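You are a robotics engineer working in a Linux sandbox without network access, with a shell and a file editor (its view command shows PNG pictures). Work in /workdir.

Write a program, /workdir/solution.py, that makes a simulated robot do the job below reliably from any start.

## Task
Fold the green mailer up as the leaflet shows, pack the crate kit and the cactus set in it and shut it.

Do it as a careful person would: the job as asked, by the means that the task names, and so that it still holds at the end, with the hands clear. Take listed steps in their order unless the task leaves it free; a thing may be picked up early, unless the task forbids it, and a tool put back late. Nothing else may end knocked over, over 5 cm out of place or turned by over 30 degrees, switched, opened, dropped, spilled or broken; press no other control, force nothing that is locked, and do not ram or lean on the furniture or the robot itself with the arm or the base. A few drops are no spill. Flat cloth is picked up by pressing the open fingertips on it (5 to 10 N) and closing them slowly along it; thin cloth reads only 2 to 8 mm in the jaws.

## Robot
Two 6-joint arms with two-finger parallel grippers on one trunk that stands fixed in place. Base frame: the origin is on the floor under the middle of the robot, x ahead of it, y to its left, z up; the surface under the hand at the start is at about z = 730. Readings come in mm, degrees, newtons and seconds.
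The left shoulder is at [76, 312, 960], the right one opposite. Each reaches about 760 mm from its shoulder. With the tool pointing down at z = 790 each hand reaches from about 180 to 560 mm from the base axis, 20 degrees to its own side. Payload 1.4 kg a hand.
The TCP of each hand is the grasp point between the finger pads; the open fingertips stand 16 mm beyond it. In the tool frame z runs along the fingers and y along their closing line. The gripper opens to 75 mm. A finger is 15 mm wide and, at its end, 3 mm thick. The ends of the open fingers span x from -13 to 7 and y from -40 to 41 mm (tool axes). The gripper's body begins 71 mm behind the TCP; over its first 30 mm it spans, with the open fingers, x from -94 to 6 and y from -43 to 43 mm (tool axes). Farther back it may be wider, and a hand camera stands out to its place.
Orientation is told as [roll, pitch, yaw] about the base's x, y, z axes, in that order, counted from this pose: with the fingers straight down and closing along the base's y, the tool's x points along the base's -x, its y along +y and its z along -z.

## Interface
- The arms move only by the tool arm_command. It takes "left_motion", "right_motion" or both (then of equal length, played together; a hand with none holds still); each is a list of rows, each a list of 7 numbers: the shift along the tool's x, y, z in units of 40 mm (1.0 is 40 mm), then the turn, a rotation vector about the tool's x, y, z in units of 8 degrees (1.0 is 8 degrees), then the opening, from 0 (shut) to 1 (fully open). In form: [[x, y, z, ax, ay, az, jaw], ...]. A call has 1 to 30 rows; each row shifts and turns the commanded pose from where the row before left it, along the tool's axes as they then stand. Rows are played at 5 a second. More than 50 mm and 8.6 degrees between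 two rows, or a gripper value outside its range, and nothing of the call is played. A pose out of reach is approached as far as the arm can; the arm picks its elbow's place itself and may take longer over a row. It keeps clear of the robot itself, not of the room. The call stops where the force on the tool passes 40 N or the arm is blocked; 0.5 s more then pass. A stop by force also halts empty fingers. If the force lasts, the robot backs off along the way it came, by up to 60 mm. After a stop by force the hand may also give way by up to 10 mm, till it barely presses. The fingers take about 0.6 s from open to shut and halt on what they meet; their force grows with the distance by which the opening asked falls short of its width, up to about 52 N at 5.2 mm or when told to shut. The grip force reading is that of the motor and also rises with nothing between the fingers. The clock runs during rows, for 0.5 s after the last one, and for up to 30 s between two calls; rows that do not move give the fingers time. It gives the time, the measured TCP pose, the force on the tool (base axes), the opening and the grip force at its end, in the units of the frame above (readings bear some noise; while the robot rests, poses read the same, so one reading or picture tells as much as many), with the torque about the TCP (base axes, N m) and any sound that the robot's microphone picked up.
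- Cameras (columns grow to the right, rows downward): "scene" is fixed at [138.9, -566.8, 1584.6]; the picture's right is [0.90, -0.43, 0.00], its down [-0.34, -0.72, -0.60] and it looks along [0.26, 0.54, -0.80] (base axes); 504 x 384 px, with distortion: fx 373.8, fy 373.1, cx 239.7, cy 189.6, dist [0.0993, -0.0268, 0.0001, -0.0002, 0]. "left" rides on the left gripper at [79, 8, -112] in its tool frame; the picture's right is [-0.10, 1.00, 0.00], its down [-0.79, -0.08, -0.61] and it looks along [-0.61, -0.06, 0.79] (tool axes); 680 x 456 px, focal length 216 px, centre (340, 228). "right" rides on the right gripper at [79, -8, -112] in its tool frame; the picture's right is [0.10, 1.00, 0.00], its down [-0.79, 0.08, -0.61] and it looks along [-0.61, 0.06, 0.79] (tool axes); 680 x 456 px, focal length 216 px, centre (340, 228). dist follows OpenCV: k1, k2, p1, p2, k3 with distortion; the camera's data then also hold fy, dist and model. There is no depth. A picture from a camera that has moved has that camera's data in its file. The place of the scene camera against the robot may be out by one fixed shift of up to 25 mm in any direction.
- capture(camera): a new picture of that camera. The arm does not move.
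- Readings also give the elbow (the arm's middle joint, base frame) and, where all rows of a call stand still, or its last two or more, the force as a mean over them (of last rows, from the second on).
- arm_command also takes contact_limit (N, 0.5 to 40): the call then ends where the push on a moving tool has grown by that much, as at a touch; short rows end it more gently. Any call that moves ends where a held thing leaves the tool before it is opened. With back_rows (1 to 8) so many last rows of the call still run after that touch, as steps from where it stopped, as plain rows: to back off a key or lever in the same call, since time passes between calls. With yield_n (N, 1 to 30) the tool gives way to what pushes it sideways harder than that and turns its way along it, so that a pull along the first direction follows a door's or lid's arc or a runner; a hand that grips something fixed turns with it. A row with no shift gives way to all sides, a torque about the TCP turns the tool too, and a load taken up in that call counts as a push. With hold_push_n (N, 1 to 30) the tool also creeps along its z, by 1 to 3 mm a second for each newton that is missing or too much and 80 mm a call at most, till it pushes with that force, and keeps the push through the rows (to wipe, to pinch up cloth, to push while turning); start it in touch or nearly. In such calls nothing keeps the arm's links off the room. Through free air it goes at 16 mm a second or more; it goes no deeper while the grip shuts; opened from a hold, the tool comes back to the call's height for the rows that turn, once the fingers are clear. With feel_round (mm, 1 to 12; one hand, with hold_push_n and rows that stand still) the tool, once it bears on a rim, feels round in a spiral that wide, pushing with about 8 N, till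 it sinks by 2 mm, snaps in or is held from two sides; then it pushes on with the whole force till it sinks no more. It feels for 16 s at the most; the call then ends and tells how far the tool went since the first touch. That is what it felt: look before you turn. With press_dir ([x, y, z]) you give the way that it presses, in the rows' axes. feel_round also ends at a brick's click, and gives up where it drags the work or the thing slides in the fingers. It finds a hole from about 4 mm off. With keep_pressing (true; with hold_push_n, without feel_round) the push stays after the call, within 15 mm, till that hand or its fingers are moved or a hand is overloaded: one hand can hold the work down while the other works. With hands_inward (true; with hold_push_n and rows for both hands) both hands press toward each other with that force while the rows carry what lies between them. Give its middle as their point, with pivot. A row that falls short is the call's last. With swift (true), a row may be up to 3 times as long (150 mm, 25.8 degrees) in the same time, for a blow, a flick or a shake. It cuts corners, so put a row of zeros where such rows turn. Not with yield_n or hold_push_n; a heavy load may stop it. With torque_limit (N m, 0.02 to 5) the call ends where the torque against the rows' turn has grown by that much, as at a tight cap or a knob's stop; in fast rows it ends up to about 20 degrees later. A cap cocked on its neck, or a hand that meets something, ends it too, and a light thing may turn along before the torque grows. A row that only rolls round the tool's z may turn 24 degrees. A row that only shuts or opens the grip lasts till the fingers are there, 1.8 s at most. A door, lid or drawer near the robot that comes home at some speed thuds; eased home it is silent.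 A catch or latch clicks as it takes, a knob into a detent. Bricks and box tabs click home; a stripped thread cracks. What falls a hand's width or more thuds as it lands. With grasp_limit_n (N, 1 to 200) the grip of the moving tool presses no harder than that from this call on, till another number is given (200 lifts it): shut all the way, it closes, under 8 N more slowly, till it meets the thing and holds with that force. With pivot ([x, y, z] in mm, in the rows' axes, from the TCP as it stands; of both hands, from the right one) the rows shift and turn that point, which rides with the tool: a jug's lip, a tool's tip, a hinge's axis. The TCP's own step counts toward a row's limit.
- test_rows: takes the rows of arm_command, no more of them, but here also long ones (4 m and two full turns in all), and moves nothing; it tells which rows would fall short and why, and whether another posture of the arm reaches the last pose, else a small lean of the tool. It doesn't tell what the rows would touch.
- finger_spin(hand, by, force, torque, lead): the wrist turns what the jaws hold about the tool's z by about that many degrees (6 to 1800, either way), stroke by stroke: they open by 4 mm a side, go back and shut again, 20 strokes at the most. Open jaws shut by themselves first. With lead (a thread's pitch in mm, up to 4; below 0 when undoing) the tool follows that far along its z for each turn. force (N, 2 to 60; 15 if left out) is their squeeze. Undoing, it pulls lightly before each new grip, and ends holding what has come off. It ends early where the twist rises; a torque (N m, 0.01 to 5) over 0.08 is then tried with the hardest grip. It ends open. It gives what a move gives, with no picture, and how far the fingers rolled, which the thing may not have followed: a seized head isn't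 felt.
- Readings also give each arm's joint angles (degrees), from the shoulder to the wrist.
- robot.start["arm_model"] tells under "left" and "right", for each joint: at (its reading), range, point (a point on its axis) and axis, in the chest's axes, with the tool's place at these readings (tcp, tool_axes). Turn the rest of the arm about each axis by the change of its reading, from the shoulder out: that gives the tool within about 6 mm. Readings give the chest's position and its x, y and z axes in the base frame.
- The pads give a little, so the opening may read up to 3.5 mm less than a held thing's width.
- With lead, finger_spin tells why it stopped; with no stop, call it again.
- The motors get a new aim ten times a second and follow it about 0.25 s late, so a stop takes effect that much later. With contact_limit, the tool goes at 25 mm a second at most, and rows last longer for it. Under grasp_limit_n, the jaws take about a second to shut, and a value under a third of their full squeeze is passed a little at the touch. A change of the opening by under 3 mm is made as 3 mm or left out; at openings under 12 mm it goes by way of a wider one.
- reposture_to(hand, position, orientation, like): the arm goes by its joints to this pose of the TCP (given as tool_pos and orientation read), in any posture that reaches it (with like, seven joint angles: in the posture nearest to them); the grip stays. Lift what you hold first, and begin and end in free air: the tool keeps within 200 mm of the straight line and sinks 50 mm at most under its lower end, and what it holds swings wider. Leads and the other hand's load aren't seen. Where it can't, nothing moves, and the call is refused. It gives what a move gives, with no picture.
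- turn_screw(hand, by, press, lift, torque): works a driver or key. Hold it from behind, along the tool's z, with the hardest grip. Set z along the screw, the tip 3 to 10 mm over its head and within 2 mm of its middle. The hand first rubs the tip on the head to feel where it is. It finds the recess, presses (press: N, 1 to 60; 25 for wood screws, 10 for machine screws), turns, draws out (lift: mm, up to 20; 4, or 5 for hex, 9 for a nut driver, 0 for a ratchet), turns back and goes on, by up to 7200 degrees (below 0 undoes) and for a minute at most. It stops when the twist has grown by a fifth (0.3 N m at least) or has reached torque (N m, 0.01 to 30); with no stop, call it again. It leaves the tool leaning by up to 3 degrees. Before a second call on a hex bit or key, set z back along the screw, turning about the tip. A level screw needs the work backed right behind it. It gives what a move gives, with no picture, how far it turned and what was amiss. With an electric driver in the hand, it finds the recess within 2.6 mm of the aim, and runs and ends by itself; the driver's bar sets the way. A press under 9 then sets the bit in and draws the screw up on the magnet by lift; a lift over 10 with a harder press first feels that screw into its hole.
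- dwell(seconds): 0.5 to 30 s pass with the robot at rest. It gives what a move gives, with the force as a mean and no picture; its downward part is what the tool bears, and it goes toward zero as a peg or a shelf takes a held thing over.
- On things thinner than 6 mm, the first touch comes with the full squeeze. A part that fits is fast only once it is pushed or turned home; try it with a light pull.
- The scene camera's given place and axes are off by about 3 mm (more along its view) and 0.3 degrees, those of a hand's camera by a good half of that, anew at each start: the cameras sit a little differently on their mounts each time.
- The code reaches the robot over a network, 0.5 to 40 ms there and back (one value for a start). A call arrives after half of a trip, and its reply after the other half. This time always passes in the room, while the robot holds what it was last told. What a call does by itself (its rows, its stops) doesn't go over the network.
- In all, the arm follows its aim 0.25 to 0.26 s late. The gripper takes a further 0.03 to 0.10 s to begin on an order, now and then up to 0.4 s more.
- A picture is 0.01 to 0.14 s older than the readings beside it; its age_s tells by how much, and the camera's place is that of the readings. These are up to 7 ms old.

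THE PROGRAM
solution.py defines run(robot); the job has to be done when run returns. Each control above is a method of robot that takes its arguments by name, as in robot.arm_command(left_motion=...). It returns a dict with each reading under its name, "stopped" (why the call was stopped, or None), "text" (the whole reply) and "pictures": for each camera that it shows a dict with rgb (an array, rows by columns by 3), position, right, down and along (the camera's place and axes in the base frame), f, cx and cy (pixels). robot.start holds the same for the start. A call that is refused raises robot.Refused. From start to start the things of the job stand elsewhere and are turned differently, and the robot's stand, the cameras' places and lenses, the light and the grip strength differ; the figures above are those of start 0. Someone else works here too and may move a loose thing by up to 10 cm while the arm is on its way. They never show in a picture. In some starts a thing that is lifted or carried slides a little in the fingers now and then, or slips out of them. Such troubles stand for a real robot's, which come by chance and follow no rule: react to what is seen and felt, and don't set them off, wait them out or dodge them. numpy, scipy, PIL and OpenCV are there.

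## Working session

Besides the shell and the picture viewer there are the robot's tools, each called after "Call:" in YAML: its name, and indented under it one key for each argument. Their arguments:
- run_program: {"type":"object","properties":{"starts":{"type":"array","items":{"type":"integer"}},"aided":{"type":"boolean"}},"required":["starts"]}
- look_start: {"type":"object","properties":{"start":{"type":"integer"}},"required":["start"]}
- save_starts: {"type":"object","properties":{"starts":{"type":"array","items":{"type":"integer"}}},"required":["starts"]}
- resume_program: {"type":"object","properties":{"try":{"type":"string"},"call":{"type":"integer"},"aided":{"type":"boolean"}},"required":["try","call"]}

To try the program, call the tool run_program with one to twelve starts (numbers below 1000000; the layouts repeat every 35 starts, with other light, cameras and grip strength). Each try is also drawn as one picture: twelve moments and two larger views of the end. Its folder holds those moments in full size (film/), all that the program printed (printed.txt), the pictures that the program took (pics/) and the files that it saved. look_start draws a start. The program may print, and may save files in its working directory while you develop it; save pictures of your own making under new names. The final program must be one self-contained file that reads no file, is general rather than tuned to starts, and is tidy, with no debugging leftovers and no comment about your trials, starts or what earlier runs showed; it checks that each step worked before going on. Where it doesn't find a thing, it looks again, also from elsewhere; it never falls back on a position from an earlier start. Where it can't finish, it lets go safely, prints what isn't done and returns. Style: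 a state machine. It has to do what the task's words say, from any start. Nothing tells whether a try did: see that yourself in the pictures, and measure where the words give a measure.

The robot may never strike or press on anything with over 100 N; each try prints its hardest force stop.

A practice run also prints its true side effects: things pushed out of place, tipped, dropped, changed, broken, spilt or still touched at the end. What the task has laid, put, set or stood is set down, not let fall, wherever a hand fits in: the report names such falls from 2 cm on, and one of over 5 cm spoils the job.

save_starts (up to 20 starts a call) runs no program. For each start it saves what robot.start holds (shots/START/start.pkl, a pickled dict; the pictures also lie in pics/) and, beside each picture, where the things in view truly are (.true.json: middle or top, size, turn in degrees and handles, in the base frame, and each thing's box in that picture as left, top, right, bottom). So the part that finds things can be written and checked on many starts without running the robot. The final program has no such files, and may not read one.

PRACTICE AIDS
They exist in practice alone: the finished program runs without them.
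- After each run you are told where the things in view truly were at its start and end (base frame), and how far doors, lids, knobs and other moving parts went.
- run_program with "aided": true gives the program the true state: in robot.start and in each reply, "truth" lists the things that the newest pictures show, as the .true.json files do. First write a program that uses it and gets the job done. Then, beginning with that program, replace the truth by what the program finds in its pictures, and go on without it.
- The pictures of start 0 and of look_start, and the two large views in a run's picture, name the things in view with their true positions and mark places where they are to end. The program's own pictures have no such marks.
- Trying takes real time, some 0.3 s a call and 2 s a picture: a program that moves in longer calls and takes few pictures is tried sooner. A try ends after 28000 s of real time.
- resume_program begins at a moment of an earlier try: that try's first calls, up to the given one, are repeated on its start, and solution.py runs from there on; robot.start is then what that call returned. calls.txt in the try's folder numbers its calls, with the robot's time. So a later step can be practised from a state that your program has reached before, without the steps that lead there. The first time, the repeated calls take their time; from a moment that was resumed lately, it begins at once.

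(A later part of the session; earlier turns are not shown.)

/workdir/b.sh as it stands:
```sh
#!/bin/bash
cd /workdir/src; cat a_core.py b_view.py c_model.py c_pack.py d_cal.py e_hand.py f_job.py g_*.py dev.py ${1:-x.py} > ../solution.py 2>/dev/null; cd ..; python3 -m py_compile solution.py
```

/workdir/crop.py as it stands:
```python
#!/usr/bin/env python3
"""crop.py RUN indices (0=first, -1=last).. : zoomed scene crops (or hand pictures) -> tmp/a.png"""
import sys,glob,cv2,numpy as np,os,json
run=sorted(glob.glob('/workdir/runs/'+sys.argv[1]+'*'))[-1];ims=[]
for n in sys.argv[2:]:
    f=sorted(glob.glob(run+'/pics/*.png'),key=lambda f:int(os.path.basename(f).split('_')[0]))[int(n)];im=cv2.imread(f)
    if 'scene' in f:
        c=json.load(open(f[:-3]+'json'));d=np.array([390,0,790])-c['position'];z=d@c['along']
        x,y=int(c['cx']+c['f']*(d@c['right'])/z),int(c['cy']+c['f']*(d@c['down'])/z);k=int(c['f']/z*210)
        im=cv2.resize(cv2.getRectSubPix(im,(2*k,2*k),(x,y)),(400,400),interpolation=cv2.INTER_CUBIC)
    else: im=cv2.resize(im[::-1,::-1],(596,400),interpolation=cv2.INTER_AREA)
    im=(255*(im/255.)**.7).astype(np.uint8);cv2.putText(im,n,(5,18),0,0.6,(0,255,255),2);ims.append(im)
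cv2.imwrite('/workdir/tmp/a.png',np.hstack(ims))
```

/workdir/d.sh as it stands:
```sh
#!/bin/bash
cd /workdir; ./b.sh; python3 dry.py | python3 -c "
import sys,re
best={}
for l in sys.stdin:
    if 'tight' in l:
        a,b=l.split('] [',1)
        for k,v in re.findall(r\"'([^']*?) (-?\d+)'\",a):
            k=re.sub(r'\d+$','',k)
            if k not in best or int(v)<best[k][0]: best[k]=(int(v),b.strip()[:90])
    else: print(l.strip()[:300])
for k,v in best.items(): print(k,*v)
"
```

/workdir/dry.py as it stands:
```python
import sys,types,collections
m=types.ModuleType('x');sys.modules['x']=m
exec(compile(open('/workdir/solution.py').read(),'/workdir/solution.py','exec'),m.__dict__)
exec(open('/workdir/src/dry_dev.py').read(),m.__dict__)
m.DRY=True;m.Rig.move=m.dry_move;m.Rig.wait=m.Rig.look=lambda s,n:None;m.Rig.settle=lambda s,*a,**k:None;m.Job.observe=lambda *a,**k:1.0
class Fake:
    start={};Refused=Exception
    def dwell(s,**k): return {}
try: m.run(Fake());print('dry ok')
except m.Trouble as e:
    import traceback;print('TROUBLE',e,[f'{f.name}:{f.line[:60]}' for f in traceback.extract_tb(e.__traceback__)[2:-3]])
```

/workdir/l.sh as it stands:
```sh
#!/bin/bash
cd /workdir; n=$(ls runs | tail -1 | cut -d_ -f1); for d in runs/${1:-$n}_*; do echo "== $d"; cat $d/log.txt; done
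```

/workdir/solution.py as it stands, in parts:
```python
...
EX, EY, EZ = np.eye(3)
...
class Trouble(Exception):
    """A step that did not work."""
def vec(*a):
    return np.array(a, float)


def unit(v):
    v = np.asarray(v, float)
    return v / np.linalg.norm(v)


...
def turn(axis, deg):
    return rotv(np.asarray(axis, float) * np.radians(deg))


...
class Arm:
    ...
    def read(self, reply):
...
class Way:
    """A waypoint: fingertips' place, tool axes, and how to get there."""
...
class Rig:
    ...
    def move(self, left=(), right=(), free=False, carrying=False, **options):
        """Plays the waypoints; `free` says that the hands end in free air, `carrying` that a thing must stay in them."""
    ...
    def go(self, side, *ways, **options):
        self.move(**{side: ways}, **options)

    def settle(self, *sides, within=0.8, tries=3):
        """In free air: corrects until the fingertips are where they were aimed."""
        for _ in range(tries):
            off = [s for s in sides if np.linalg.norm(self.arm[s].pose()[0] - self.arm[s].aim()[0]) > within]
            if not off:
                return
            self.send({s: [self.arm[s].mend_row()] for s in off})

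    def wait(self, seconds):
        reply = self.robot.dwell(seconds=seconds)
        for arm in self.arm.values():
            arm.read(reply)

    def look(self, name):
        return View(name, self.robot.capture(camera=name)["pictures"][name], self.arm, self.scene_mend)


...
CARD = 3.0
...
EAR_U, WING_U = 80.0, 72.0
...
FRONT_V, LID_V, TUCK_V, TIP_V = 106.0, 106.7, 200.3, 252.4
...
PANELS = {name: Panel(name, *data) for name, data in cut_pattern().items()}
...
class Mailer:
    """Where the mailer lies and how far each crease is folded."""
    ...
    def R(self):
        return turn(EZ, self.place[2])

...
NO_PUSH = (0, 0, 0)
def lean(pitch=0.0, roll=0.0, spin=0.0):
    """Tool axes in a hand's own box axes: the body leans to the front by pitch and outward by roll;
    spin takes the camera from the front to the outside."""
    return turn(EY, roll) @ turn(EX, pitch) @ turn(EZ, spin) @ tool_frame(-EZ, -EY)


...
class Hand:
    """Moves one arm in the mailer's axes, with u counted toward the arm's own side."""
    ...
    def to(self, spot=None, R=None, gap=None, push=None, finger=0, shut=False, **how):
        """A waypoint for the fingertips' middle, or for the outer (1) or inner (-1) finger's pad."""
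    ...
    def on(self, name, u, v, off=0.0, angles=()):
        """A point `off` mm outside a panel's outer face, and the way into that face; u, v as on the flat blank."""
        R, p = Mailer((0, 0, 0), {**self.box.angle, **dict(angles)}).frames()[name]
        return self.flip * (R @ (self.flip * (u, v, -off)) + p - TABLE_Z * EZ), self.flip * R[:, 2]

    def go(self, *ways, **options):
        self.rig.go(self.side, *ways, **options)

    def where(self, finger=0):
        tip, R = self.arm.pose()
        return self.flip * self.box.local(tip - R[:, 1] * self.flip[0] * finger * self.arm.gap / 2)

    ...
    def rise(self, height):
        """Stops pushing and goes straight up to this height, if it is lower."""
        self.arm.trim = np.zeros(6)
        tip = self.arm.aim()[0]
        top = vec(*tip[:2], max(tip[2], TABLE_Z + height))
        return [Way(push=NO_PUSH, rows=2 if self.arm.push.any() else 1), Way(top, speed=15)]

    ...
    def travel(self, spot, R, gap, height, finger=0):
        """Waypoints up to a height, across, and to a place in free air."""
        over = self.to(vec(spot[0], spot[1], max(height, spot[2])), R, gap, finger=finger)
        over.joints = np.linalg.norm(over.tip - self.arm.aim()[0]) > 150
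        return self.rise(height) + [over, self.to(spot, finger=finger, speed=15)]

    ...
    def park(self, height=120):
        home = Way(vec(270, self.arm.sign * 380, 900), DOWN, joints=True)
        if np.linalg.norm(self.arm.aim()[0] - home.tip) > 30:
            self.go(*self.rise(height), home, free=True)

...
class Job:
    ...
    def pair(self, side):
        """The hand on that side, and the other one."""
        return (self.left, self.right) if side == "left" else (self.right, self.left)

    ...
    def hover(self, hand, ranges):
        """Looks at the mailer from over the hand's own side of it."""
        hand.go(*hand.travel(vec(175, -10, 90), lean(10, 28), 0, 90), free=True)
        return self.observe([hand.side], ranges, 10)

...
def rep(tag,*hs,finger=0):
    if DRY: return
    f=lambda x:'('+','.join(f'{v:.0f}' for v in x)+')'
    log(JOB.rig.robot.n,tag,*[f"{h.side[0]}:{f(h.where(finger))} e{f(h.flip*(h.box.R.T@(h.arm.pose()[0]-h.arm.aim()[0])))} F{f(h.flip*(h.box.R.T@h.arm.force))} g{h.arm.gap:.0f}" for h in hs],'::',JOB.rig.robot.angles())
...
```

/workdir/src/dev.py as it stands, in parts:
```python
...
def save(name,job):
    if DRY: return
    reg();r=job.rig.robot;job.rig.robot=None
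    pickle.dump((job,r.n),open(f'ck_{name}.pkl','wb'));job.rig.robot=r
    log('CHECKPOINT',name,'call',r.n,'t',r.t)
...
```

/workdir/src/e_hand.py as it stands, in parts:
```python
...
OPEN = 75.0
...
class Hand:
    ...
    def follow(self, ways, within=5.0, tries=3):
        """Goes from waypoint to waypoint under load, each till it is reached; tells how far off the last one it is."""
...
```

```bash
cd /workdir && echo "        holder.park()" >> src/g_6.py && ./d.sh
```

```text
dry ok
left wing/L -6 'fold_tuck:self.clamp(holder, holder.on("lid", 56, ', 'clamp:hand.go(hand.to(spot, speed=1
right wing/R -5 'push_round:step(share * angle, left * load)', 'step:self.rig.move(**{actor.side: [way], h
```

Call:
resume_program:
  try: "059_start0"
  call: 300
  aided: true

```text
start 0: the program ran to its end; ended at 867 s after 120 calls; force stops 0; side effects: none; picture: runs/061_start0/film.png
truly, at the start (base frame, mm): green mailer middle [398.0, 28.0, 731.0], turned -102.0 degrees; crate kit middle [585.0, 206.0, 738.0], turned -118.0 degrees; green mailer inside top [402.0, 27.0, 733.0], turned -102.0 degrees; cactus set middle [526.0, -179.0, 738.0], turned -158.0 degrees; stair tread middle [271.0, -570.0, 772.0], turned -180.0 degrees; stair tread middle [368.0, -570.0, 772.0], turned -180.0 degrees; newel post middle [470.0, -542.0, 769.0], turned 180.0 degrees; glazed roof panel middle [118.0, -560.0, 738.0], turned 180.0 degrees; stair tread middle [271.0, -662.0, 772.0], turned -180.0 degrees; stair tread middle [368.0, -662.0, 772.0], turned -180.0 degrees; pole sleeve middle [520.0, -542.0, 763.0], turned 180.0 degrees; green mailer left inner wall middle [434.0, 200.0, 731.0], turned to -0.0 degrees (shut 90.0, open 0.0); tiled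 stair base middle [520.0, -675.0, 839.0], turned 180.0 degrees; green mailer right inner wall middle [363.0, -145.0, 731.0], turned to -0.0 degrees (shut 90.0, open 0.0); green mailer left wall top middle [428.0, 169.0, 731.0], turned to -0.0 degrees (shut 90.0, open 0.0); green mailer right wall top middle [369.0, -114.0, 731.0], turned to -0.0 degrees (shut 90.0, open 0.0)
truly, at the end (base frame, mm): green mailer middle [407.0, -11.0, 731.0], turned -89.0 degrees; crate kit middle [421.0, -13.0, 741.0], turned 97.0 degrees; green mailer inside top [411.0, -11.0, 733.0], turned -89.0 degrees; cactus set middle [409.0, -7.0, 758.0], turned -95.0 degrees; green mailer left lid wing middle [441.0, 80.0, 836.0], turned to 31.3 degrees (shut 90.0, open 0.0); green mailer left wall top middle [406.0, 70.0, 790.0], turned to 81.8 degrees (shut 90.0, open 0.0); green mailer left outer wall middle [406.0, 73.0, 761.0], turned to 89.6 degrees (shut 90.0, open 0.0); green mailer left inner wall middle [406.0, 66.0, 762.0], turned to 97.4 degrees (shut 90.0, open 0.0); green mailer lid middle [453.0, -10.0, 836.0], turned to 0.7 degrees (shut 90.0, open 0.0); green mailer tuck flap middle [435.0, -10.0, 902.0], turned to 40.3 degrees (shut 90.0, open 0.0); green mailer front wall middle [358.0, -11.0, 760.0], turned to 89.4 degrees (shut 90.0, open 0.0); green mailer back wall middle [455.0, -10.0, 761.0], turned to 90.8 degrees (shut 90.0, open 0.0); stair tread middle [271.0, -570.0, 772.0], turned -180.0 degrees; stair tread middle [368.0, -570.0, 772.0], turned -180.0 degrees; green mailer right wall top middle [408.0, -91.0, 790.0], turned to 84.2 degrees (shut 90.0, open 0.0); green mailer right inner wall middle [408.0, -87.0, 762.0], turned to 95.1 degrees (shut 90.0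, open 0.0)
truly, parts that move: green mailer left inner wall turns from 90 (shut) to 0 (open) degrees: -0 at the start, -0 to 98.7 on the way, 97.4 at the end; green mailer right inner wall turns from 90 (shut) to 0 (open) degrees: -0 at the start, -0 to 96.3 on the way, 95.1 at the end; green mailer left wall top turns from 90 (shut) to 0 (open) degrees: -0 at the start, -0 to 82.3 on the way, 81.8 at the end; green mailer right wall top turns from 90 (shut) to 0 (open) degrees: -0 at the start, -0 to 85 on the way, 84.2 at the end; green mailer left lid wing turns from 90 (shut) to 0 (open) degrees: -1.2 at the start, -1.2 to 56.4 on the way, 31.3 at the end; green mailer left front ear turns from 90 (shut) to 0 (open) degrees: 89.4 at the start, 89.4 to 90 on the way, 89.4 at the end; green mailer left outer wall turns from 90 (shut) to 0 (open) degrees: 89.6 at the start, 89.6 to 90.4 on the way, 89.6 at the end; green mailer right lid wing turns from 90 (shut) to 0 (open) degrees: 3.9 at the start, 3.8 to 57.5 on the way, 31.9 at the end
```

```bash
cd /workdir && ./l.sh
```

```text
== runs/061_start0
302 seen l 0.89 [412.6   2.5 -86.7] lid~-1 tuck~-0 :: F=89 B=89 Lfe=89 Lbe=89 Lo=90 Lt=82 Li=97 Rt=84 Ri=95 |412,-9,-89
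304 clamp l:(58,53,91) e(-0,1,-3) F(-0,-0,6) g2 :: Rw=4 |416,-9,-89
307 10 2.4N r:(-16,57,183) e(2,0,-8) F(2,0,-3) g0 l:(58,54,90) e(0,2,-4) F(2,-2,6) g2 :: tuck=12 Rbe=89 |415,-9,-89 tilt 1
310 30 3.2N r:(-15,49,182) e(3,7,-7) F(0,6,-1) g0 l:(58,54,91) e(0,2,-3) F(2,-2,6) g2 :: tuck=18 |415,-8,-90
314 50 5.9N r:(-14,44,180) e(4,14,-2) F(2,5,2) g0 l:(58,53,91) e(0,1,-3) F(2,-6,7) g2 :: tuck=22 |414,-8,-90
318 70 7.0N r:(-14,37,177) e(4,16,5) F(2,4,4) g0 l:(58,52,91) e(0,0,-4) F(2,-4,6) g2 :: tuck=34 |414,-8,-90
322 90 7.0N r:(-14,41,168) e(4,25,10) F(1,5,7) g0 l:(57,51,91) e(-1,-1,-4) F(3,-2,6) g2 :: tuck=39 |414,-8,-90
326 110 7.0N r:(-15,43,164) e(3,26,18) F(-1,3,6) g0 l:(55,49,91) e(-3,-3,-3) F(2,-1,6) g2 :: tuck=51 |414,-8,-90
328 130 7.0N r:(-15,48,158) e(3,26,25) F(1,0,8) g0 l:(55,48,91) e(-3,-4,-4) F(2,1,7) g2 :: tuck=63 |414,-8,-90
330 150 6.6N r:(-14,55,157) e(4,25,32) F(1,-2,5) g0 l:(55,48,90) e(-3,-4,-4) F(-1,2,7) g2 :: tuck=73 Ro=90 |415,-9,-90
332 162 5.4N r:(-13,63,155) e(5,26,35) F(0,-2,6) g0 l:(55,48,91) e(-3,-4,-3) F(0,4,6) g2 :: lid=-2 tuck=79 |415,-9,-89
342 seen l 0.90 [413.    1.6 -88. ] lid~2 tuck~45 :: tuck=46 |413,-9,-90
CHECKPOINT tuck call 342 t 755.90
344 seen l 0.89 [413.    2.3 -87.9] lid~2 ::  |413,-9,-90
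349 clamp l:(77,-21,45) e(-2,1,-2) F(1,-3,8) g9 ::  |413,-12,-90
351 seen r 0.87 [412.6  -1.  -87.7] Rw~6 :: Li=99 |413,-11,-90
354 16 1.7N r:(99,45,103) e(-2,-1,-0) F(1,5,-1) g0 l:(80,-20,45) e(-1,1,-2) F(2,-2,8) g9 :: lid=5 Rw=11 |413,-11,-90
356 36 1.9N r:(98,40,106) e(-2,4,3) F(1,5,-0) g0 l:(80,-20,45) e(-1,1,-2) F(1,-2,6) g9 :: lid=7 Rw=14 |413,-11,-90
360 56 3.3N r:(94,33,107) e(-0,5,4) F(2,2,-0) g0 l:(80,-20,45) e(-2,1,-2) F(2,-2,8) g9 :: B=91 lid=12 Rw=18 |412,-12,-91
364 76 5.2N r:(89,31,109) e(4,10,5) F(4,3,0) g0 l:(79,-20,45) e(-3,1,-2) F(2,-2,10) g9 :: Rfe=89 Rw=21 |412,-12,-91
366 96 5.3N r:(78,34,115) e(2,16,12) F(5,3,-1) g0 l:(79,-20,45) e(-3,1,-2) F(2,-3,10) g9 :: tuck=43 Rw=29 |412,-12,-91
368 116 4.9N r:(72,41,119) e(7,23,16) F(6,2,2) g0 l:(80,-20,45) e(-2,0,-2) F(4,-3,10) g9 :: Rw=40 |413,-11,-90
370 136 4.0N r:(69,50,120) e(14,26,17) F(7,2,1) g0 l:(80,-21,44) e(-2,-0,-3) F(2,-3,10) g9 :: lid=6 Rw=50 |414,-10,-90 tilt 1
372 158 2.0N r:(66,60,121) e(19,29,18) F(5,-1,3) g0 l:(81,-20,44) e(-0,0,-3) F(2,-2,10) g9 :: lid=2 Rw=57 |416,-8,-88 tilt 1
380 seen r 0.79 [411.7   2.3 -88.5] tuck~45 Rw~37 :: tuck=41 Rw=32 |413,-9,-91
CHECKPOINT wing1 call 382 t 811.90
384 seen r 0.79 [409.2   0.6 -87.7] lid~2 tuck~45 Rw~37 :: lid=1 |411,-9,-90
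388 clamp r:(79,-19,46) e(-2,2,-0) F(0,-1,8) g9 ::  |410,-7,-90
390 seen l 0.81 [410.5   5.3 -87.7] tuck~45 Lw~6 Rw~37 ::  |410,-7,-90
393 16 1.8N l:(100,46,102) e(-1,1,0) F(0,6,-1) g0 r:(83,-20,46) e(-2,2,-0) F(-0,-1,8) g9 :: lid=4 Lw=7 |410,-7,-89
395 36 2.1N l:(98,41,105) e(-2,4,1) F(-2,2,-1) g0 r:(83,-20,46) e(-2,2,-0) F(1,-3,8) g9 :: lid=6 Lw=10 |410,-7,-89
399 56 3.7N l:(95,34,105) e(0,6,2) F(3,2,0) g0 r:(83,-20,46) e(-2,2,-1) F(3,-3,9) g9 :: lid=10 Lw=14 |408,-7,-88
402 76 4.5N l:(87,32,108) e(1,11,5) F(3,2,0) g0 r:(82,-21,46) e(-3,1,-1) F(3,-3,8) g9 :: Lw=21 |408,-7,-88
404 96 4.6N l:(78,36,112) e(2,18,9) F(4,5,-0) g0 r:(82,-21,46) e(-3,1,-1) F(3,-2,7) g9 :: Lw=31 |409,-8,-88
406 116 4.0N l:(71,42,117) e(6,23,13) F(5,2,3) g0 r:(83,-21,46) e(-1,1,-1) F(2,-1,8) g9 :: lid=8 Lw=40 |409,-8,-89 tilt 1
408 136 3.0N l:(67,49,118) e(12,26,15) F(5,2,2) g0 r:(84,-21,46) e(-1,1,-1) F(2,-3,9) g9 :: lid=5 Lw=50 |410,-9,-89 tilt 1
410 158 1.4N l:(62,58,119) e(16,27,16) F(5,-0,2) g0 r:(86,-21,46) e(1,2,-1) F(2,-2,10) g9 :: lid=3 Lw=56 |412,-11,-90 tilt 1
418 seen l 0.80 [408.4   0.5 -86.4] tuck~45 Lw~34 Rw~37 :: Lw=31 |409,-11,-88
CHECKPOINT wings call 420 t 866.70
```

```bash
cd /workdir && cat > src/g_6.py <<'E'

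    def clamp(self, hand, spot, R, gap, least, press):
        """Comes in along the fingers, shuts them on the card and presses the mailer on the table."""
        hand.go(*hand.travel(spot - 65 * R[:, 2], R, gap, 90), free=True)
        self.rig.settle(hand.side, within=2)
        hand.go(hand.to(spot, speed=10), hand.to(gap=0, rows=6), hand.to(push=(0, 0, -press), rows=3), grasp_limit_n=200)
        rep("clamp", hand)
        if hand.arm.gap < least:
            raise Trouble("the fingers missed the card")

    def fold_on_lid(self, actor, name, u, v, R, away, top, backing):
        """Folds a flap of the standing lid: the front finger pushes it round, as hard as it takes, until the other
        finger is behind the lid; then the two pinch it till the crease has set. The hand that holds the mailer
        pushes back with the share `backing` of the force."""
        holder, panel = self.pair(actor.side)[1], PANELS[name]
        behind = actor.on("lid", 0, LID_V + 50)[0][1]

        def contact(angle, load=0.0, pull=0.0, shift=(0, 0, 0), **how):
            spot, inward = actor.on(name, u, v, np.interp(angle, (0, 90, 130), (6, 3, 1)), {name: angle})
            outward = unit(actor.on(name, u, v, 0, {name: angle - 90})[1]) * -1
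            gap = max(0.0, behind + np.interp(angle, (40, 100, 135), (0, 7, 0)) - spot[1])
            return actor.to(spot + shift, R, gap, load * inward + pull * outward, finger=-1, **how), spot, inward, outward

        def play(way):
            back = Way(push=vec(*(-backing * way.push[:2]), holder.arm.push[2]), rows=2)
            self.rig.move(**{actor.side: [way], holder.side: [back]})

        first = min(self.box.angle[name], 85)
        actor.go(*actor.rise(90), contact(first - 22, shift=away, joints=True)[0], contact(first - 22, speed=15)[0], free=True)
        self.rig.settle(actor.side, within=2)
        load, pull = 1.5, 0.0
        for angle in np.linspace(first + 8, 112, max(2, int((120 - first) / 14))):
            for _ in range(6):
                way, spot, inward, outward = contact(angle, load, pull, speed=6)
                play(way)
                lag = spot - actor.where(-1)
                load = np.clip(load + np.clip(0.25 * lag @ inward, -2, 2), 1, 14)
                pull = np.clip(pull + 0.2 * lag @ outward, -0.5 * load, 0.5 * load)
                if lag @ inward < 4:
                    break
            self.box.angle[name] = angle
            self.rig.look(actor.side); rep("%.0f %.1fN %.1f" % (angle, load, pull), actor, holder, finger=-1)
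            if lag @ inward > 10:
                break
        else:
            for angle, share in ((128, 0.7), (143, 0.35), (top, 0.2)):
                play(contact(angle, share * load, -0.6 * share * load, speed=4)[0])
                self.rig.look(actor.side); rep("%.0f" % angle, actor, holder, finger=-1)
            self.rig.wait(15)
        self.box.angle[name] = 0.6 * angle
        for share, left in ((0.85, 0.2), (0.72, 0.2), (0.58, 0.05), (0.42, 0)):
            play(contact(share * angle, left * load, speed=6)[0])
        actor.go(contact(0.42 * angle, shift=away, speed=15)[0])

    def fold_tuck(self):
        actor, holder, box = self.right, self.left, self.box
        self.hover(holder, {"lid": (-15, 25), "tuck": (-15, 110)})
        self.clamp(holder, holder.on("lid", 56, LID_V + 34, -CARD / 2)[0],
                   turn(EX, box.angle["back"] + box.angle["lid"] - 90) @ lean(0, 66, 90), 40, 0.8, 5)
        self.fold_on_lid(actor, "tuck", -8, TUCK_V + 38, lean(6, 35, 90), vec(120, 0, 30), 168, 0.8)
        actor.park(150)
        holder.go(holder.to(gap=30, push=NO_PUSH, rows=4), holder.back(65))
        self.hover(holder, {"tuck": (-15, 125), "lid": (-15, 25)})

    def fold_wing(self, side):
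        actor, holder = self.pair(side)
        name = side + " wing"
        self.hover(holder, {"lid": (-15, 25)})
        self.clamp(holder, vec(79.5, -20, 47), lean(45), 40, 5, 7)
        self.hover(actor, {name: (-15, 120)})
        actor.go(actor.to(vec(190, 20, 110), lean(0, 66, 90), joints=True))
        self.fold_on_lid(actor, name, WING_U + 28, LID_V + 38, lean(0, 68, 90), vec(70, 0, 15), 158, 0.3)
        self.hover(actor, {name: (-15, 120)})
        holder.go(holder.to(gap=36, push=NO_PUSH, rows=4), holder.back(65))
        holder.park()
E
python3 - <<'E'
exec(open('/workdir/solution.py').read().split('@guard')[0])
b=Mailer((0,0,0));b.angle['back']=90
class R_: arm={'left':0,'right':0}
h=Hand(R_,'left',b)
for n,u,v in(('tuck',0,238),('left wing',100,145)):
    for a in(0,90): print(n,a,h.on(n,u,v,0,{n:a}),-h.on(n,u,v,0,{n:a-90})[1])
E
./d.sh
```

```text
tuck 0 (array([ -0. ,  50.1, 190.9]), array([-0., -1.,  0.])) [ 0. -0. -1.]
tuck 90 (array([ -0. ,  10.9, 154.7]), array([-0., -0., -1.])) [ 0.  1. -0.]
left wing 0 (array([100. ,  50.1,  97.9]), array([-0., -1.,  0.])) [-1.  0. -0.]
left wing 90 (array([73.5, 20.6, 97.9]), array([-1., -0.,  0.])) [ 0.  1. -0.]
dry ok
left wing/L -6 'fold_tuck:self.clamp(holder, holder.on("lid", 56, ', 'clamp:hand.go(hand.to(spot, speed=1
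right wing/R -3 'fold_on_lid:play(contact(angle, share * load, -0.6 *', 'play:self.rig.move(**{actor.side:
```

```bash
cd /workdir && sed -i 's/outward = unit(actor.on(name, u, v, 0, {name: angle - 90})\[1\]) \* -1/outward = actor.on(name, u, v, 0, {name: angle - 90})[1]/' src/g_6.py && ./b.sh
```

```text
(no output)
```

Call:
resume_program:
  try: "059_start0"
  call: 300
  aided: true

```text
start 0: the program ran to its end; ended at 894 s after 133 calls; force stops 0; side effects: none; picture: runs/062_start0/film.png
truly, at the start (base frame, mm): green mailer middle [398.0, 28.0, 731.0], turned -102.0 degrees; crate kit middle [585.0, 206.0, 738.0], turned -118.0 degrees; green mailer inside top [402.0, 27.0, 733.0], turned -102.0 degrees; cactus set middle [526.0, -179.0, 738.0], turned -158.0 degrees; stair tread middle [271.0, -570.0, 772.0], turned -180.0 degrees; stair tread middle [368.0, -570.0, 772.0], turned -180.0 degrees; newel post middle [470.0, -542.0, 769.0], turned 180.0 degrees; glazed roof panel middle [118.0, -560.0, 738.0], turned 180.0 degrees; stair tread middle [271.0, -662.0, 772.0], turned -180.0 degrees; stair tread middle [368.0, -662.0, 772.0], turned -180.0 degrees; pole sleeve middle [520.0, -542.0, 763.0], turned 180.0 degrees; green mailer left inner wall middle [434.0, 200.0, 731.0], turned to -0.0 degrees (shut 90.0, open 0.0); tiled stair base middle [520.0, -675.0, 839.0], turned 180.0 degrees; green mailer right inner wall middle [363.0, -145.0, 731.0], turned to -0.0 degrees (shut 90.0, open 0.0); green mailer left wall top middle [428.0, 169.0, 731.0], turned to -0.0 degrees (shut 90.0, open 0.0); green mailer right wall top middle [369.0, -114.0, 731.0], turned to -0.0 degrees (shut 90.0, open 0.0)
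truly, at the end (base frame, mm): green mailer middle [417.0, -5.0, 731.0], turned -87.0 degrees; crate kit middle [431.0, -9.0, 741.0], turned 99.0 degrees; green mailer inside top [421.0, -5.0, 733.0], turned -87.0 degrees; cactus set middle [420.0, -3.0, 758.0], turned -93.0 degrees; green mailer left wall top middle [413.0, 75.0, 790.0], turned to 81.5 degrees (shut 90.0, open 0.0); green mailer left lid wing middle [441.0, 70.0, 836.0], turned to 85.4 degrees (shut 90.0, open 0.0); green mailer left outer wall middle [413.0, 79.0, 761.0], turned to 89.6 degrees (shut 90.0, open 0.0); green mailer left inner wall middle [413.0, 71.0, 762.0], turned to 97.7 degrees (shut 90.0, open 0.0); green mailer tuck flap middle [440.0, -4.0, 879.0], turned to 98.9 degrees (shut 90.0, open 0.0); green mailer lid middle [465.0, -2.0, 836.0], turned to 0.2 degrees (shut 90.0, open 0.0); green mailer front wall middle [369.0, -7.0, 760.0], turned to 89.5 degrees (shut 90.0, open 0.0); green mailer back wall middle [466.0, -2.0, 761.0], turned to 90.1 degrees (shut 90.0, open 0.0); stair tread middle [271.0, -570.0, 772.0], turned -180.0 degrees; green mailer right lid wing middle [448.0, -76.0, 836.0], turned to 89.4 degrees (shut 90.0, open 0.0); green mailer right wall top middle [421.0, -85.0, 790.0], turned to 83.6 degrees (shut 90.0, open 0.0); green mailer right inner wall middle [421.0, -81.0, 762.0], turned to 95.7 degrees (shut 90.0, open 0.0)
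truly, parts that move: green mailer left inner wall turns from 90 (shut) to 0 (open) degrees: -0 at the start, -0 to 99.2 on the way, 97.7 at the end; green mailer right inner wall turns from 90 (shut) to 0 (open) degrees: -0 at the start, -0 to 96.4 on the way, 95.7 at the end; green mailer left wall top turns from 90 (shut) to 0 (open) degrees: -0 at the start, -0 to 82.1 on the way, 81.5 at the end; green mailer right wall top turns from 90 (shut) to 0 (open) degrees: -0 at the start, -0 to 84.5 on the way, 83.6 at the end; green mailer left lid wing turns from 90 (shut) to 0 (open) degrees: -1.2 at the start, -1.2 to 151.6 on the way, 85.4 at the end; green mailer left front ear turns from 90 (shut) to 0 (open) degrees: 89.4 at the start, 89.4 to 89.7 on the way, 89.7 at the end; green mailer left outer wall turns from 90 (shut) to 0 (open) degrees: 89.6 at the start, 89.6 to 90.4 on the way, 89.6 at the end; green mailer right lid wing turns from 90 (shut) to 0 (open) degrees: 3.9 at the start, 3.8 to 152.4 on the way, 89.4 at the end
```

```bash
cd /workdir && ./l.sh | sed 's/ g2 / /;s/ g9 / /'
```

```text
== runs/062_start0
302 seen l 0.88 [412.7   2.6 -86.8] lid~-1 tuck~0 :: F=89 B=89 Lfe=89 Lbe=89 Lo=90 Lt=82 Li=97 Rt=84 Ri=95 |412,-9,-89
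304 clamp l:(57,52,90) e(-0,-0,-4) F(0,-0,5) :: Rw=4 |415,-9,-89
307 8 1.9N 0.9 r:(-5,58,187) e(3,2,-6) F(-0,4,-0) g0 l:(58,52,90) e(1,1,-4) F(2,-2,7) :: tuck=8 |414,-9,-89 tilt 1
310 23 3.2N 1.6 r:(-5,48,187) e(3,3,-4) F(0,7,-0) g7 l:(59,52,90) e(2,1,-4) F(3,-4,6) :: lid=2 tuck=15 Rbe=89 |413,-8,-90 tilt 1
313 38 4.8N 2.4 r:(-5,40,185) e(3,4,-2) F(0,6,1) g17 l:(59,52,90) e(2,2,-4) F(-0,-7,5) :: tuck=20 |413,-8,-91 tilt 1
316 53 4.9N 2.4 r:(-4,25,176) e(4,-2,-5) F(-0,8,2) g27 l:(59,54,90) e(1,3,-4) F(2,-7,6) :: lid=5 tuck=48 Lw=3 |412,-8,-91 tilt 3
318 67 3.6N 1.8 r:(-4,16,170) e(4,-4,-4) F(-0,6,3) g36 l:(59,54,90) e(1,3,-4) F(2,-2,5) :: tuck=67 |413,-8,-91 tilt 3
320 82 3.3N 1.2 r:(-5,13,163) e(3,-3,-1) F(0,4,4) g42 l:(58,53,90) e(1,2,-4) F(1,-1,6) :: lid=3 tuck=78 |413,-8,-90 tilt 2
322 97 2.1N 0.7 r:(-5,12,149) e(3,-2,-5) F(1,-2,3) g45 l:(57,51,90) e(-0,0,-4) F(-0,-2,5) :: tuck=100 |413,-9,-90 tilt 1
324 112 2.0N 0.5 r:(-5,15,143) e(3,-1,-1) F(1,-1,4) g42 l:(57,51,91) e(-1,-0,-4) F(1,-1,5) :: lid=1 tuck=110 |414,-9,-90 tilt 1
326 128 r:(-5,24,138) e(3,4,6) F(2,-1,3) g34 l:(56,50,91) e(-2,-1,-3) F(1,2,5) :: tuck=121 |415,-10,-89 tilt 1
328 143 r:(-6,32,137) e(3,6,13) F(1,-2,5) g26 l:(56,51,90) e(-1,-0,-4) F(-0,-1,5) :: tuck=131 |415,-10,-89 tilt 1
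   # 329 ['stopped in row 4 (right hand): the held thing left the tool; the commanded pose is now the measured one']
331 168 r:(-9,50,136) e(-3,7,19) F(1,-2,8) g10 l:(58,54,92) e(3,1,-1) F(1,0,-1) :: tuck=164 |418,-7,-88 tilt 2
341 seen l 0.89 [418.2   1.3 -87. ] lid~1 tuck~97 :: lid=-0 tuck=99 |417,-10,-89
CHECKPOINT tuck call 341 t 758.60
343 seen l 0.90 [418.1   1.5 -86.9] lid~1 ::  |417,-10,-89
348 clamp l:(81,-23,45) e(1,-3,-2) F(0,-1,6) :: Li=99 Ro=90 |417,-9,-89
350 seen r 0.91 [417.2   2.8 -86.7] Rw~4 ::  |417,-9,-89
355 12 1.0N 0.0 r:(100,46,93) e(1,-4,-5) F(-1,1,0) g0 l:(75,-22,45) e(1,-3,-2) F(0,-1,7) :: lid=3 Rw=9 |417,-9,-89
357 26 1.0N -0.0 r:(100,42,94) e(0,-1,-4) F(1,3,-2) g8 l:(75,-22,46) e(0,-3,-2) F(1,-2,8) :: Rw=11 |417,-9,-89
360 41 3.3N 0.1 r:(100,39,94) e(3,3,-3) F(2,3,-2) g15 l:(74,-22,46) e(0,-3,-2) F(2,-2,6) :: B=91 Rw=15 |417,-9,-89
363 55 3.9N -0.3 r:(91,26,94) e(-1,-4,-4) F(3,3,-1) g23 l:(73,-23,46) e(-1,-4,-1) F(2,-2,9) :: Rw=49 |416,-9,-89
365 69 3.4N -0.4 r:(85,24,95) e(-2,-1,-3) F(4,1,-0) g29 l:(74,-23,46) e(-1,-4,-2) F(3,-1,7) :: Rw=66 |416,-9,-89
367 83 3.9N 0.4 r:(82,26,96) e(2,5,-1) F(3,3,0) g35 l:(74,-23,45) e(-1,-4,-2) F(3,-2,7) :: Rw=72 |416,-9,-89
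369 98 3.6N 0.3 r:(71,21,97) e(-1,-1,-1) F(1,-3,1) g35 l:(74,-22,46) e(-0,-4,-1) F(-0,-1,9) :: lid=0 Rw=98 |417,-8,-89
371 112 2.7N -0.3 r:(60,21,98) e(-5,-0,1) F(2,1,-1) g35 l:(74,-23,45) e(-0,-4,-2) F(1,-2,9) :: lid=-1 Rw=118 |418,-8,-88
373 128 r:(60,31,97) e(3,6,-0) F(2,-1,-1) g27 l:(74,-23,45) e(0,-4,-2) F(1,-1,7) :: lid=-3 Rw=126 |418,-8,-88
375 143 r:(57,35,95) e(6,6,-2) F(3,-2,1) g21 l:(75,-22,45) e(1,-3,-2) F(1,-1,7) :: Rw=138 |418,-8,-88
377 158 r:(53,41,96) e(7,4,-2) F(3,-2,1) g15 l:(75,-22,45) e(1,-3,-2) F(1,-1,9) :: Rw=152 |419,-8,-88
385 seen r 0.88 [418.8   5.9 -85.3] Rw~90 :: lid=0 Rw=90 |420,-7,-87
CHECKPOINT wing1 call 387 t 825.90
389 seen r 0.91 [417.1   5.  -84.4] lid~3 ::  |417,-7,-87
393 clamp r:(78,-17,46) e(-1,3,-1) F(1,-1,7) ::  |417,-3,-86
395 seen l 0.90 [418.7   8.4 -84.7] Lw~2 ::  |417,-3,-86
401 10 1.0N -0.3 l:(101,46,95) e(1,-5,-3) F(1,2,-2) g0 r:(77,-19,46) e(-1,3,-1) F(1,-2,6) :: lid=3 Lw=5 |417,-3,-86
403 25 1.0N -0.4 l:(101,42,96) e(-1,-2,-1) F(1,3,-1) g6 r:(77,-19,46) e(-2,3,-0) F(-0,-1,6) :: Lw=8 |417,-3,-86
405 39 1.8N -0.3 l:(99,39,97) e(1,3,-0) F(2,4,-2) g14 r:(76,-19,46) e(-2,3,-1) F(2,-2,8) :: Lw=12 |417,-3,-86
409 54 3.6N 0.6 l:(92,25,97) e(-2,-4,-1) F(2,4,0) g22 r:(76,-19,46) e(-2,3,-1) F(2,-3,8) :: Lw=41 |416,-3,-85
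411 68 3.1N 0.2 l:(86,22,97) e(-1,-3,0) F(3,4,1) g28 r:(76,-19,46) e(-2,3,-1) F(0,-1,7) :: Lw=59 |416,-3,-85
413 83 3.4N 0.5 l:(81,23,98) e(1,2,1) F(3,2,-1) g34 r:(76,-19,46) e(-3,3,-1) F(2,-2,8) :: tuck=101 Lw=69 |416,-3,-85 tilt 1
415 97 3.0N 0.1 l:(70,19,99) e(-2,-2,2) F(3,0,1) g37 r:(76,-19,46) e(-2,2,-1) F(1,-2,9) :: lid=1 tuck=99 Lw=95 |417,-3,-86 tilt 1
417 112 2.5N 0.2 l:(63,22,98) e(-2,1,2) F(2,-0,1) g34 r:(77,-19,46) e(-2,3,-1) F(2,-0,6) :: lid=-2 Lw=112 |418,-3,-86 tilt 1
419 128 l:(60,29,95) e(4,5,-1) F(3,-2,1) g26 r:(78,-19,46) e(-1,3,-1) F(0,-1,7) :: Lw=124 |418,-4,-87 tilt 1
421 143 l:(58,36,94) e(7,3,-3) F(2,-1,-0) g12 r:(78,-19,46) e(-1,3,-1) F(1,-1,10) :: lid=0 Lw=146 |418,-4,-87 tilt 1
423 158 l:(53,36,95) e(6,0,-2) F(2,-2,1) g14 r:(78,-18,46) e(-0,4,-1) F(-1,-1,9) :: lid=-1 Lw=152 |419,-4,-87
431 seen l 0.84 [420.    5.9 -85. ] Lw~86 :: lid=0 Lw=85 |419,-4,-87
CHECKPOINT wings call 433 t 893.50
```

```bash
cd /workdir && python3 - <<'E'
p='src/g_6.py';s=open(p).read()
s=s.replace("play(contact(angle, share * load, -0.6 * share * load, speed=4)[0])","play(contact(angle, share * load, 2.0, speed=4)[0])")
s=s.replace("vec(70, 0, 15), 158, 0.3)","vec(70, 0, 15), 163, 0.3)")
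s+='''
    def shut_lid(self):
        """Takes the lid and the bent tuck between two fingers, swings the tuck in behind the front wall and presses the lid home."""
        hand = self.right

        def straddle(lid, tuck, shift=(0, 0, 0), **how):
            angles = {"lid": lid, "tuck": tuck}
            back = hand.on("lid", 0, TUCK_V - np.interp(lid, (0, 55), (20, 27)), 1, angles)[0]
            span = back - hand.on("tuck", 0, TUCK_V + np.interp(lid, (0, 55), (35, 29)), 1, angles)[0]
            R = turn(EX, np.degrees(np.arctan2(span[2], span[1]))) @ lean(0, 22, 90)
            return hand.to(back + shift, R, np.linalg.norm(span), finger=1, **how)

        def pressing(lid, push, **how):
            return hand.to(hand.on("lid", 0, TUCK_V - 22, 1, {"lid": lid})[0], turn(EX, 25) @ lean(0, 22, 90), 56, push, 1, **how)

        self.hover(hand, {"tuck": (60, 125), "lid": (-15, 60)})
        first = self.box.angle["lid"]
        hand.go(*hand.rise(150), straddle(first, 118, (90, 8, 60), speed=20), straddle(first, 118, (0, 8, 45), speed=15), free=True)
        self.rig.settle(hand.side, within=2)
        hand.go(straddle(first, 118, (0, 8, 15), speed=8), straddle(first, 118, push=(0, 0, -2.5), speed=5))
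        self.rig.look("left"); rep("on", hand, finger=1)
        for lid in (*np.arange(first + 12, 60, 12), 68):
            hand.follow([straddle(lid, 120, push=(0, np.interp(lid, (0, 20, 55), (-0.5, -0.5, 1.5)), -2.5), speed=5)], 5, 2)
            self.rig.look("left"); rep("%.0f" % lid, hand, finger=1)
        hand.arm.trim = np.zeros(6)
        hand.go(pressing(72, (0, 0, -2), rows=4), pressing(90, (0, 0, -3), speed=4), hand.to(push=(0, 0, -6), finger=1, rows=3))
        self.rig.look("left"); rep("home", hand, finger=1)
        self.rig.wait(20)
        self.box.angle.update({"lid": 90, "tuck": 90, "left wing": 90, "right wing": 90})
        hand.go(*hand.rise(110))
        self.hover(hand, {"lid": (30, 96)})
'''
open(p,'w').write(s)
E
cat > src/x.py <<'E'
@guard
def run(robot):
    j=load('062_start0/ck_wings.pkl',robot)
    j.left.go(*j.left.travel(vec(230,-30,70),lean(10,50,90),OPEN,100))
    j.shut_lid()
    j.rig.wait(30);j.rig.look('left');rep('end')
    save('shut',j)
E
./d.sh
```

```text
TROUBLE the right hand cannot reach [468. -80. 926.] ['run:j.shut_lid()', 'shut_lid:hand.go(*hand.rise(150), straddle(first, 118, (90, 8, 60), s', 'go:self.rig.go(self.side, *ways, **options)']
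```

Call:
resume_program:
  try: "062_start0"
  call: 433
  aided: true

```text
start 0: the program ran to its end; ended at 901 s after 3 calls; force stops 0; side effects: none; picture: runs/063_start0/film.png
truly, at the start (base frame, mm): green mailer middle [398.0, 28.0, 731.0], turned -102.0 degrees; crate kit middle [585.0, 206.0, 738.0], turned -118.0 degrees; green mailer inside top [402.0, 27.0, 733.0], turned -102.0 degrees; cactus set middle [526.0, -179.0, 738.0], turned -158.0 degrees; stair tread middle [271.0, -570.0, 772.0], turned -180.0 degrees; stair tread middle [368.0, -570.0, 772.0], turned -180.0 degrees; newel post middle [470.0, -542.0, 769.0], turned 180.0 degrees; glazed roof panel middle [118.0, -560.0, 738.0], turned 180.0 degrees; stair tread middle [271.0, -662.0, 772.0], turned -180.0 degrees; stair tread middle [368.0, -662.0, 772.0], turned -180.0 degrees; pole sleeve middle [520.0, -542.0, 763.0], turned 180.0 degrees; green mailer left inner wall middle [434.0, 200.0, 731.0], turned to -0.0 degrees (shut 90.0, open 0.0); tiled stair base middle [520.0, -675.0, 839.0], turned 180.0 degrees; green mailer right inner wall middle [363.0, -145.0, 731.0], turned to -0.0 degrees (shut 90.0, open 0.0); green mailer left wall top middle [428.0, 169.0, 731.0], turned to -0.0 degrees (shut 90.0, open 0.0); green mailer right wall top middle [369.0, -114.0, 731.0], turned to -0.0 degrees (shut 90.0, open 0.0)
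truly, at the end (base frame, mm): green mailer middle [417.0, -5.0, 731.0], turned -87.0 degrees; crate kit middle [431.0, -9.0, 741.0], turned 99.0 degrees; green mailer inside top [421.0, -5.0, 733.0], turned -87.0 degrees; cactus set middle [420.0, -3.0, 758.0], turned -93.0 degrees; green mailer right wall top middle [421.0, -85.0, 790.0], turned to 83.6 degrees (shut 90.0, open 0.0); green mailer right lid wing middle [448.0, -76.0, 836.0], turned to 89.4 degrees (shut 90.0, open 0.0); green mailer right outer wall middle [421.0, -88.0, 761.0], turned to 89.5 degrees (shut 90.0, open 0.0); green mailer right inner wall middle [421.0, -81.0, 762.0], turned to 95.7 degrees (shut 90.0, open 0.0); green mailer left wall top middle [413.0, 75.0, 790.0], turned to 81.5 degrees (shut 90.0, open 0.0); green mailer left outer wall middle [413.0, 79.0, 761.0], turned to 89.6 degrees (shut 90.0, open 0.0); green mailer left inner wall middle [413.0, 71.0, 762.0], turned to 97.7 degrees (shut 90.0, open 0.0); green mailer left lid wing middle [441.0, 70.0, 836.0], turned to 85.4 degrees (shut 90.0, open 0.0); green mailer tuck flap middle [440.0, -4.0, 879.0], turned to 98.9 degrees (shut 90.0, open 0.0); green mailer lid middle [465.0, -2.0, 836.0], turned to 0.2 degrees (shut 90.0, open 0.0); green mailer front wall middle [369.0, -7.0, 760.0], turned to 89.5 degrees (shut 90.0, open 0.0); green mailer back wall middle [466.0, -2.0, 761.0], turned to 90.1 degrees (shut 90.0, open 0.0)
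truly, parts that move: green mailer left inner wall turns from 90 (shut) to 0 (open) degrees: -0 at the start, -0 to 99.2 on the way, 97.7 at the end; green mailer right inner wall turns from 90 (shut) to 0 (open) degrees: -0 at the start, -0 to 96.4 on the way, 95.7 at the end; green mailer left wall top turns from 90 (shut) to 0 (open) degrees: -0 at the start, -0 to 82.1 on the way, 81.5 at the end; green mailer right wall top turns from 90 (shut) to 0 (open) degrees: -0 at the start, -0 to 84.5 on the way, 83.6 at the end; green mailer left lid wing turns from 90 (shut) to 0 (open) degrees: -1.2 at the start, -1.2 to 151.6 on the way, 85.4 at the end; green mailer left front ear turns from 90 (shut) to 0 (open) degrees: 89.4 at the start, 89.4 to 90 on the way, 89.4 at the end; green mailer left outer wall turns from 90 (shut) to 0 (open) degrees: 89.6 at the start, 89.6 to 90.4 on the way, 89.6 at the end; green mailer right lid wing turns from 90 (shut) to 0 (open) degrees: 3.9 at the start, 3.8 to 152.4 on the way, 89.4 at the end
```

```bash
cd /workdir && ./l.sh; ./crop.py 063 -6 -4 -2
```

```text
== runs/063_start0
436 seen r 0.92 [416.8   6.8 -85. ] lid~3 tuck~97 :: F=90 B=90 tuck=99 Lo=90 Lt=82 Li=98 Lw=85 Ro=90 Rt=84 Ri=96 Rw=89 |417,-5,-87
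EXC Trouble('the right hand cannot reach [465. -79. 925.]') ['run:j.shut_lid()', 'shut_lid:hand.go(*hand.rise(150), straddle(first, 118, (90,', 'plan:raise Trouble("the %s hand cannot reach %s" % (arm']Traceback (most recent call last):
  File "/workdir/./crop.py", line 6, in <module>
    f=sorted(glob.glob(run+'/pics/*.png'),key=lambda f:int(os.path.basename(f).split('_')[0]))[int(n)];im=cv2.imread(f)
      ~~~~~~~~~~~~~~~~~~~~~~~~~~~~~~~~~~~~~~~~~~~~~~~~~~~~~~~~~~~~~~~~~~~~~~~~~~~~~~~~~~~~~~~~^^^^^^^^
IndexError: list index out of range
```

```bash
cd /workdir && python3 - <<'E'
p='src/g_6.py';s=open(p).read()
s=s.replace("straddle(first, 118, (90, 8, 60), speed=20)","straddle(first, 118, (110, 8, 50), joints=True)")
s=s.replace("(0, 55), (20, 27)","(0, 55), (16, 27)").replace("span[1]))) @ lean(0, 22, 90)","span[1]))) @ lean(0, 30, 90)").replace("turn(EX, 25) @ lean(0, 22, 90), 56","turn(EX, 25) @ lean(0, 30, 90), 56")
open(p,'w').write(s)
E
./d.sh
```

```text
dry ok
tuck/R -5 'follow:self.trace([way])', 'trace:self.go(*ways[k:k + step])']
```

Call:
resume_program:
  try: "062_start0"
  call: 433
  aided: true

```text
start 0: the program ran to its end; ended at 986 s after 28 calls; force stops 0; side effects: mailer lid is still touched; mailer flap is still touched; picture: runs/064_start0/film.png
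truly, at the start (base frame, mm): green mailer middle [398.0, 28.0, 731.0], turned -102.0 degrees; crate kit middle [585.0, 206.0, 738.0], turned -118.0 degrees; green mailer inside top [402.0, 27.0, 733.0], turned -102.0 degrees; cactus set middle [526.0, -179.0, 738.0], turned -158.0 degrees; stair tread middle [271.0, -570.0, 772.0], turned -180.0 degrees; stair tread middle [368.0, -570.0, 772.0], turned -180.0 degrees; newel post middle [470.0, -542.0, 769.0], turned 180.0 degrees; glazed roof panel middle [118.0, -560.0, 738.0], turned 180.0 degrees; stair tread middle [271.0, -662.0, 772.0], turned -180.0 degrees; stair tread middle [368.0, -662.0, 772.0], turned -180.0 degrees; pole sleeve middle [520.0, -542.0, 763.0], turned 180.0 degrees; green mailer left inner wall middle [434.0, 200.0, 731.0], turned to -0.0 degrees (shut 90.0, open 0.0); tiled stair base middle [520.0, -675.0, 839.0], turned 180.0 degrees; green mailer right inner wall middle [363.0, -145.0, 731.0], turned to -0.0 degrees (shut 90.0, open 0.0); green mailer left wall top middle [428.0, 169.0, 731.0], turned to -0.0 degrees (shut 90.0, open 0.0); green mailer right wall top middle [369.0, -114.0, 731.0], turned to -0.0 degrees (shut 90.0, open 0.0)
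truly, at the end (base frame, mm): green mailer middle [389.0, -82.0, 796.0], turned -167.0 degrees; crate kit middle [386.0, -102.0, 782.0], turned 13.0 degrees; green mailer inside top [389.0, -85.0, 794.0], turned -167.0 degrees; cactus set middle [390.0, -118.0, 788.0], turned -167.0 degrees; green mailer tuck flap middle [431.0, -195.0, 849.0], turned to 109.1 degrees (shut 90.0, open 0.0); green mailer lid middle [417.0, -186.0, 808.0], turned to 18.3 degrees (shut 90.0, open 0.0); green mailer right lid wing middle [350.0, -187.0, 843.0], turned to 89.3 degrees (shut 90.0, open 0.0); green mailer right wall top middle [333.0, -150.0, 842.0], turned to 83.6 degrees (shut 90.0, open 0.0); green mailer back wall middle [391.0, -130.0, 766.0], turned to 90.3 degrees (shut 90.0, open 0.0); green mailer front wall middle [406.0, -85.0, 850.0], turned to 89.7 degrees (shut 90.0, open 0.0); green mailer right inner wall middle [328.0, -125.0, 830.0], turned to 95.7 degrees (shut 90.0, open 0.0); green mailer right outer wall middle [321.0, -126.0, 832.0], turned to 89.5 degrees (shut 90.0, open 0.0); green mailer right front ear middle [328.0, -111.0, 854.0], turned to 89.4 degrees (shut 90.0, open 0.0); green mailer left inner wall middle [471.0, -93.0, 787.0], turned to 97.6 degrees (shut 90.0, open 0.0); green mailer left outer wall middle [477.0, -90.0, 784.0], turned to 89.6 degrees (shut 90.0, open 0.0); green mailer left front ear middle [477.0, -76.0, 809.0], turned to 89.4 degrees (shut 90.0, open 0.0)
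truly, parts that move: green mailer left inner wall turns from 90 (shut) to 0 (open) degrees: -0 at the start, -0 to 97.7 on the way, 97.6 at the end; green mailer right inner wall turns from 90 (shut) to 0 (open) degrees: -0 at the start, -0 to 95.7 on the way, 95.7 at the end; green mailer left wall top turns from 90 (shut) to 0 (open) degrees: -0 at the start, -0 to 81.6 on the way, 81.6 at the end; green mailer right wall top turns from 90 (shut) to 0 (open) degrees: -0 at the start, -0 to 83.6 on the way, 83.6 at the end; green mailer left lid wing turns from 90 (shut) to 0 (open) degrees: 85.4 at the start, 85.1 to 87.7 on the way, 85.1 at the end; green mailer left outer wall turns from 90 (shut) to 0 (open) degrees: 89.6 at the start, 89.6 to 89.6 on the way, 89.6 at the end; green mailer tuck flap turns from 90 (shut) to 0 (open) degrees: 98.9 at the start, 96.6 to 146.7 on the way, 109.1 at the end; green mailer lid turns from 90 (shut) to 0 (open) degrees: 0.2 at the start, 0.2 to 41.5 on the way, 18.3 at the end
```

```bash
cd /workdir && ./l.sh; ./crop.py 064 -6 -4 -1
```

```text
== runs/064_start0
436 seen r 0.90 [416.4   6.7 -85.1] lid~3 tuck~97 :: F=90 B=90 tuck=99 Lo=90 Lt=82 Li=98 Lw=85 Ro=90 Rt=84 Ri=96 Rw=89 |417,-5,-87
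439 on r:(2,48,130) e(2,-1,-7) F(-1,-1,1) g35 :: lid=2 tuck=125 |417,-5,-87
442 15 r:(3,33,127) e(3,0,-5) F(-1,2,1) g31 :: lid=8 tuck=133 |413,-6,-88
444 27 r:(2,19,126) e(1,-1,1) F(-1,2,2) g31 :: lid=11 tuck=135 |403,-6,-87
447 39 r:(-1,14,122) e(-1,6,6) F(-1,3,3) g31 :: lid=15 tuck=141 |401,-5,-86
450 51 r:(-3,4,110) e(-3,6,5) F(-1,3,3) g32 :: lid=24 tuck=146 |397,-4,-85
453 68 r:(-3,-8,94) e(-3,3,6) F(1,1,6) g32 :: lid=42 Lw=88 |396,-4,-86
455 home r:(1,-7,81) e(1,15,15) F(1,-2,12) g56 :: lid=40 tuck=100 |370,-7,-87 tilt 9
459 seen r 0.31 [416.4   6.7 -85.1] lid~90 tuck~90 Lw~90 :: lid=18 tuck=109 Lw=85 Rfe=89 |388,-82,-167 tilt 67
461 end ::  |389,-82,-167 tilt 67
CHECKPOINT shut call 461 t 986.00
```

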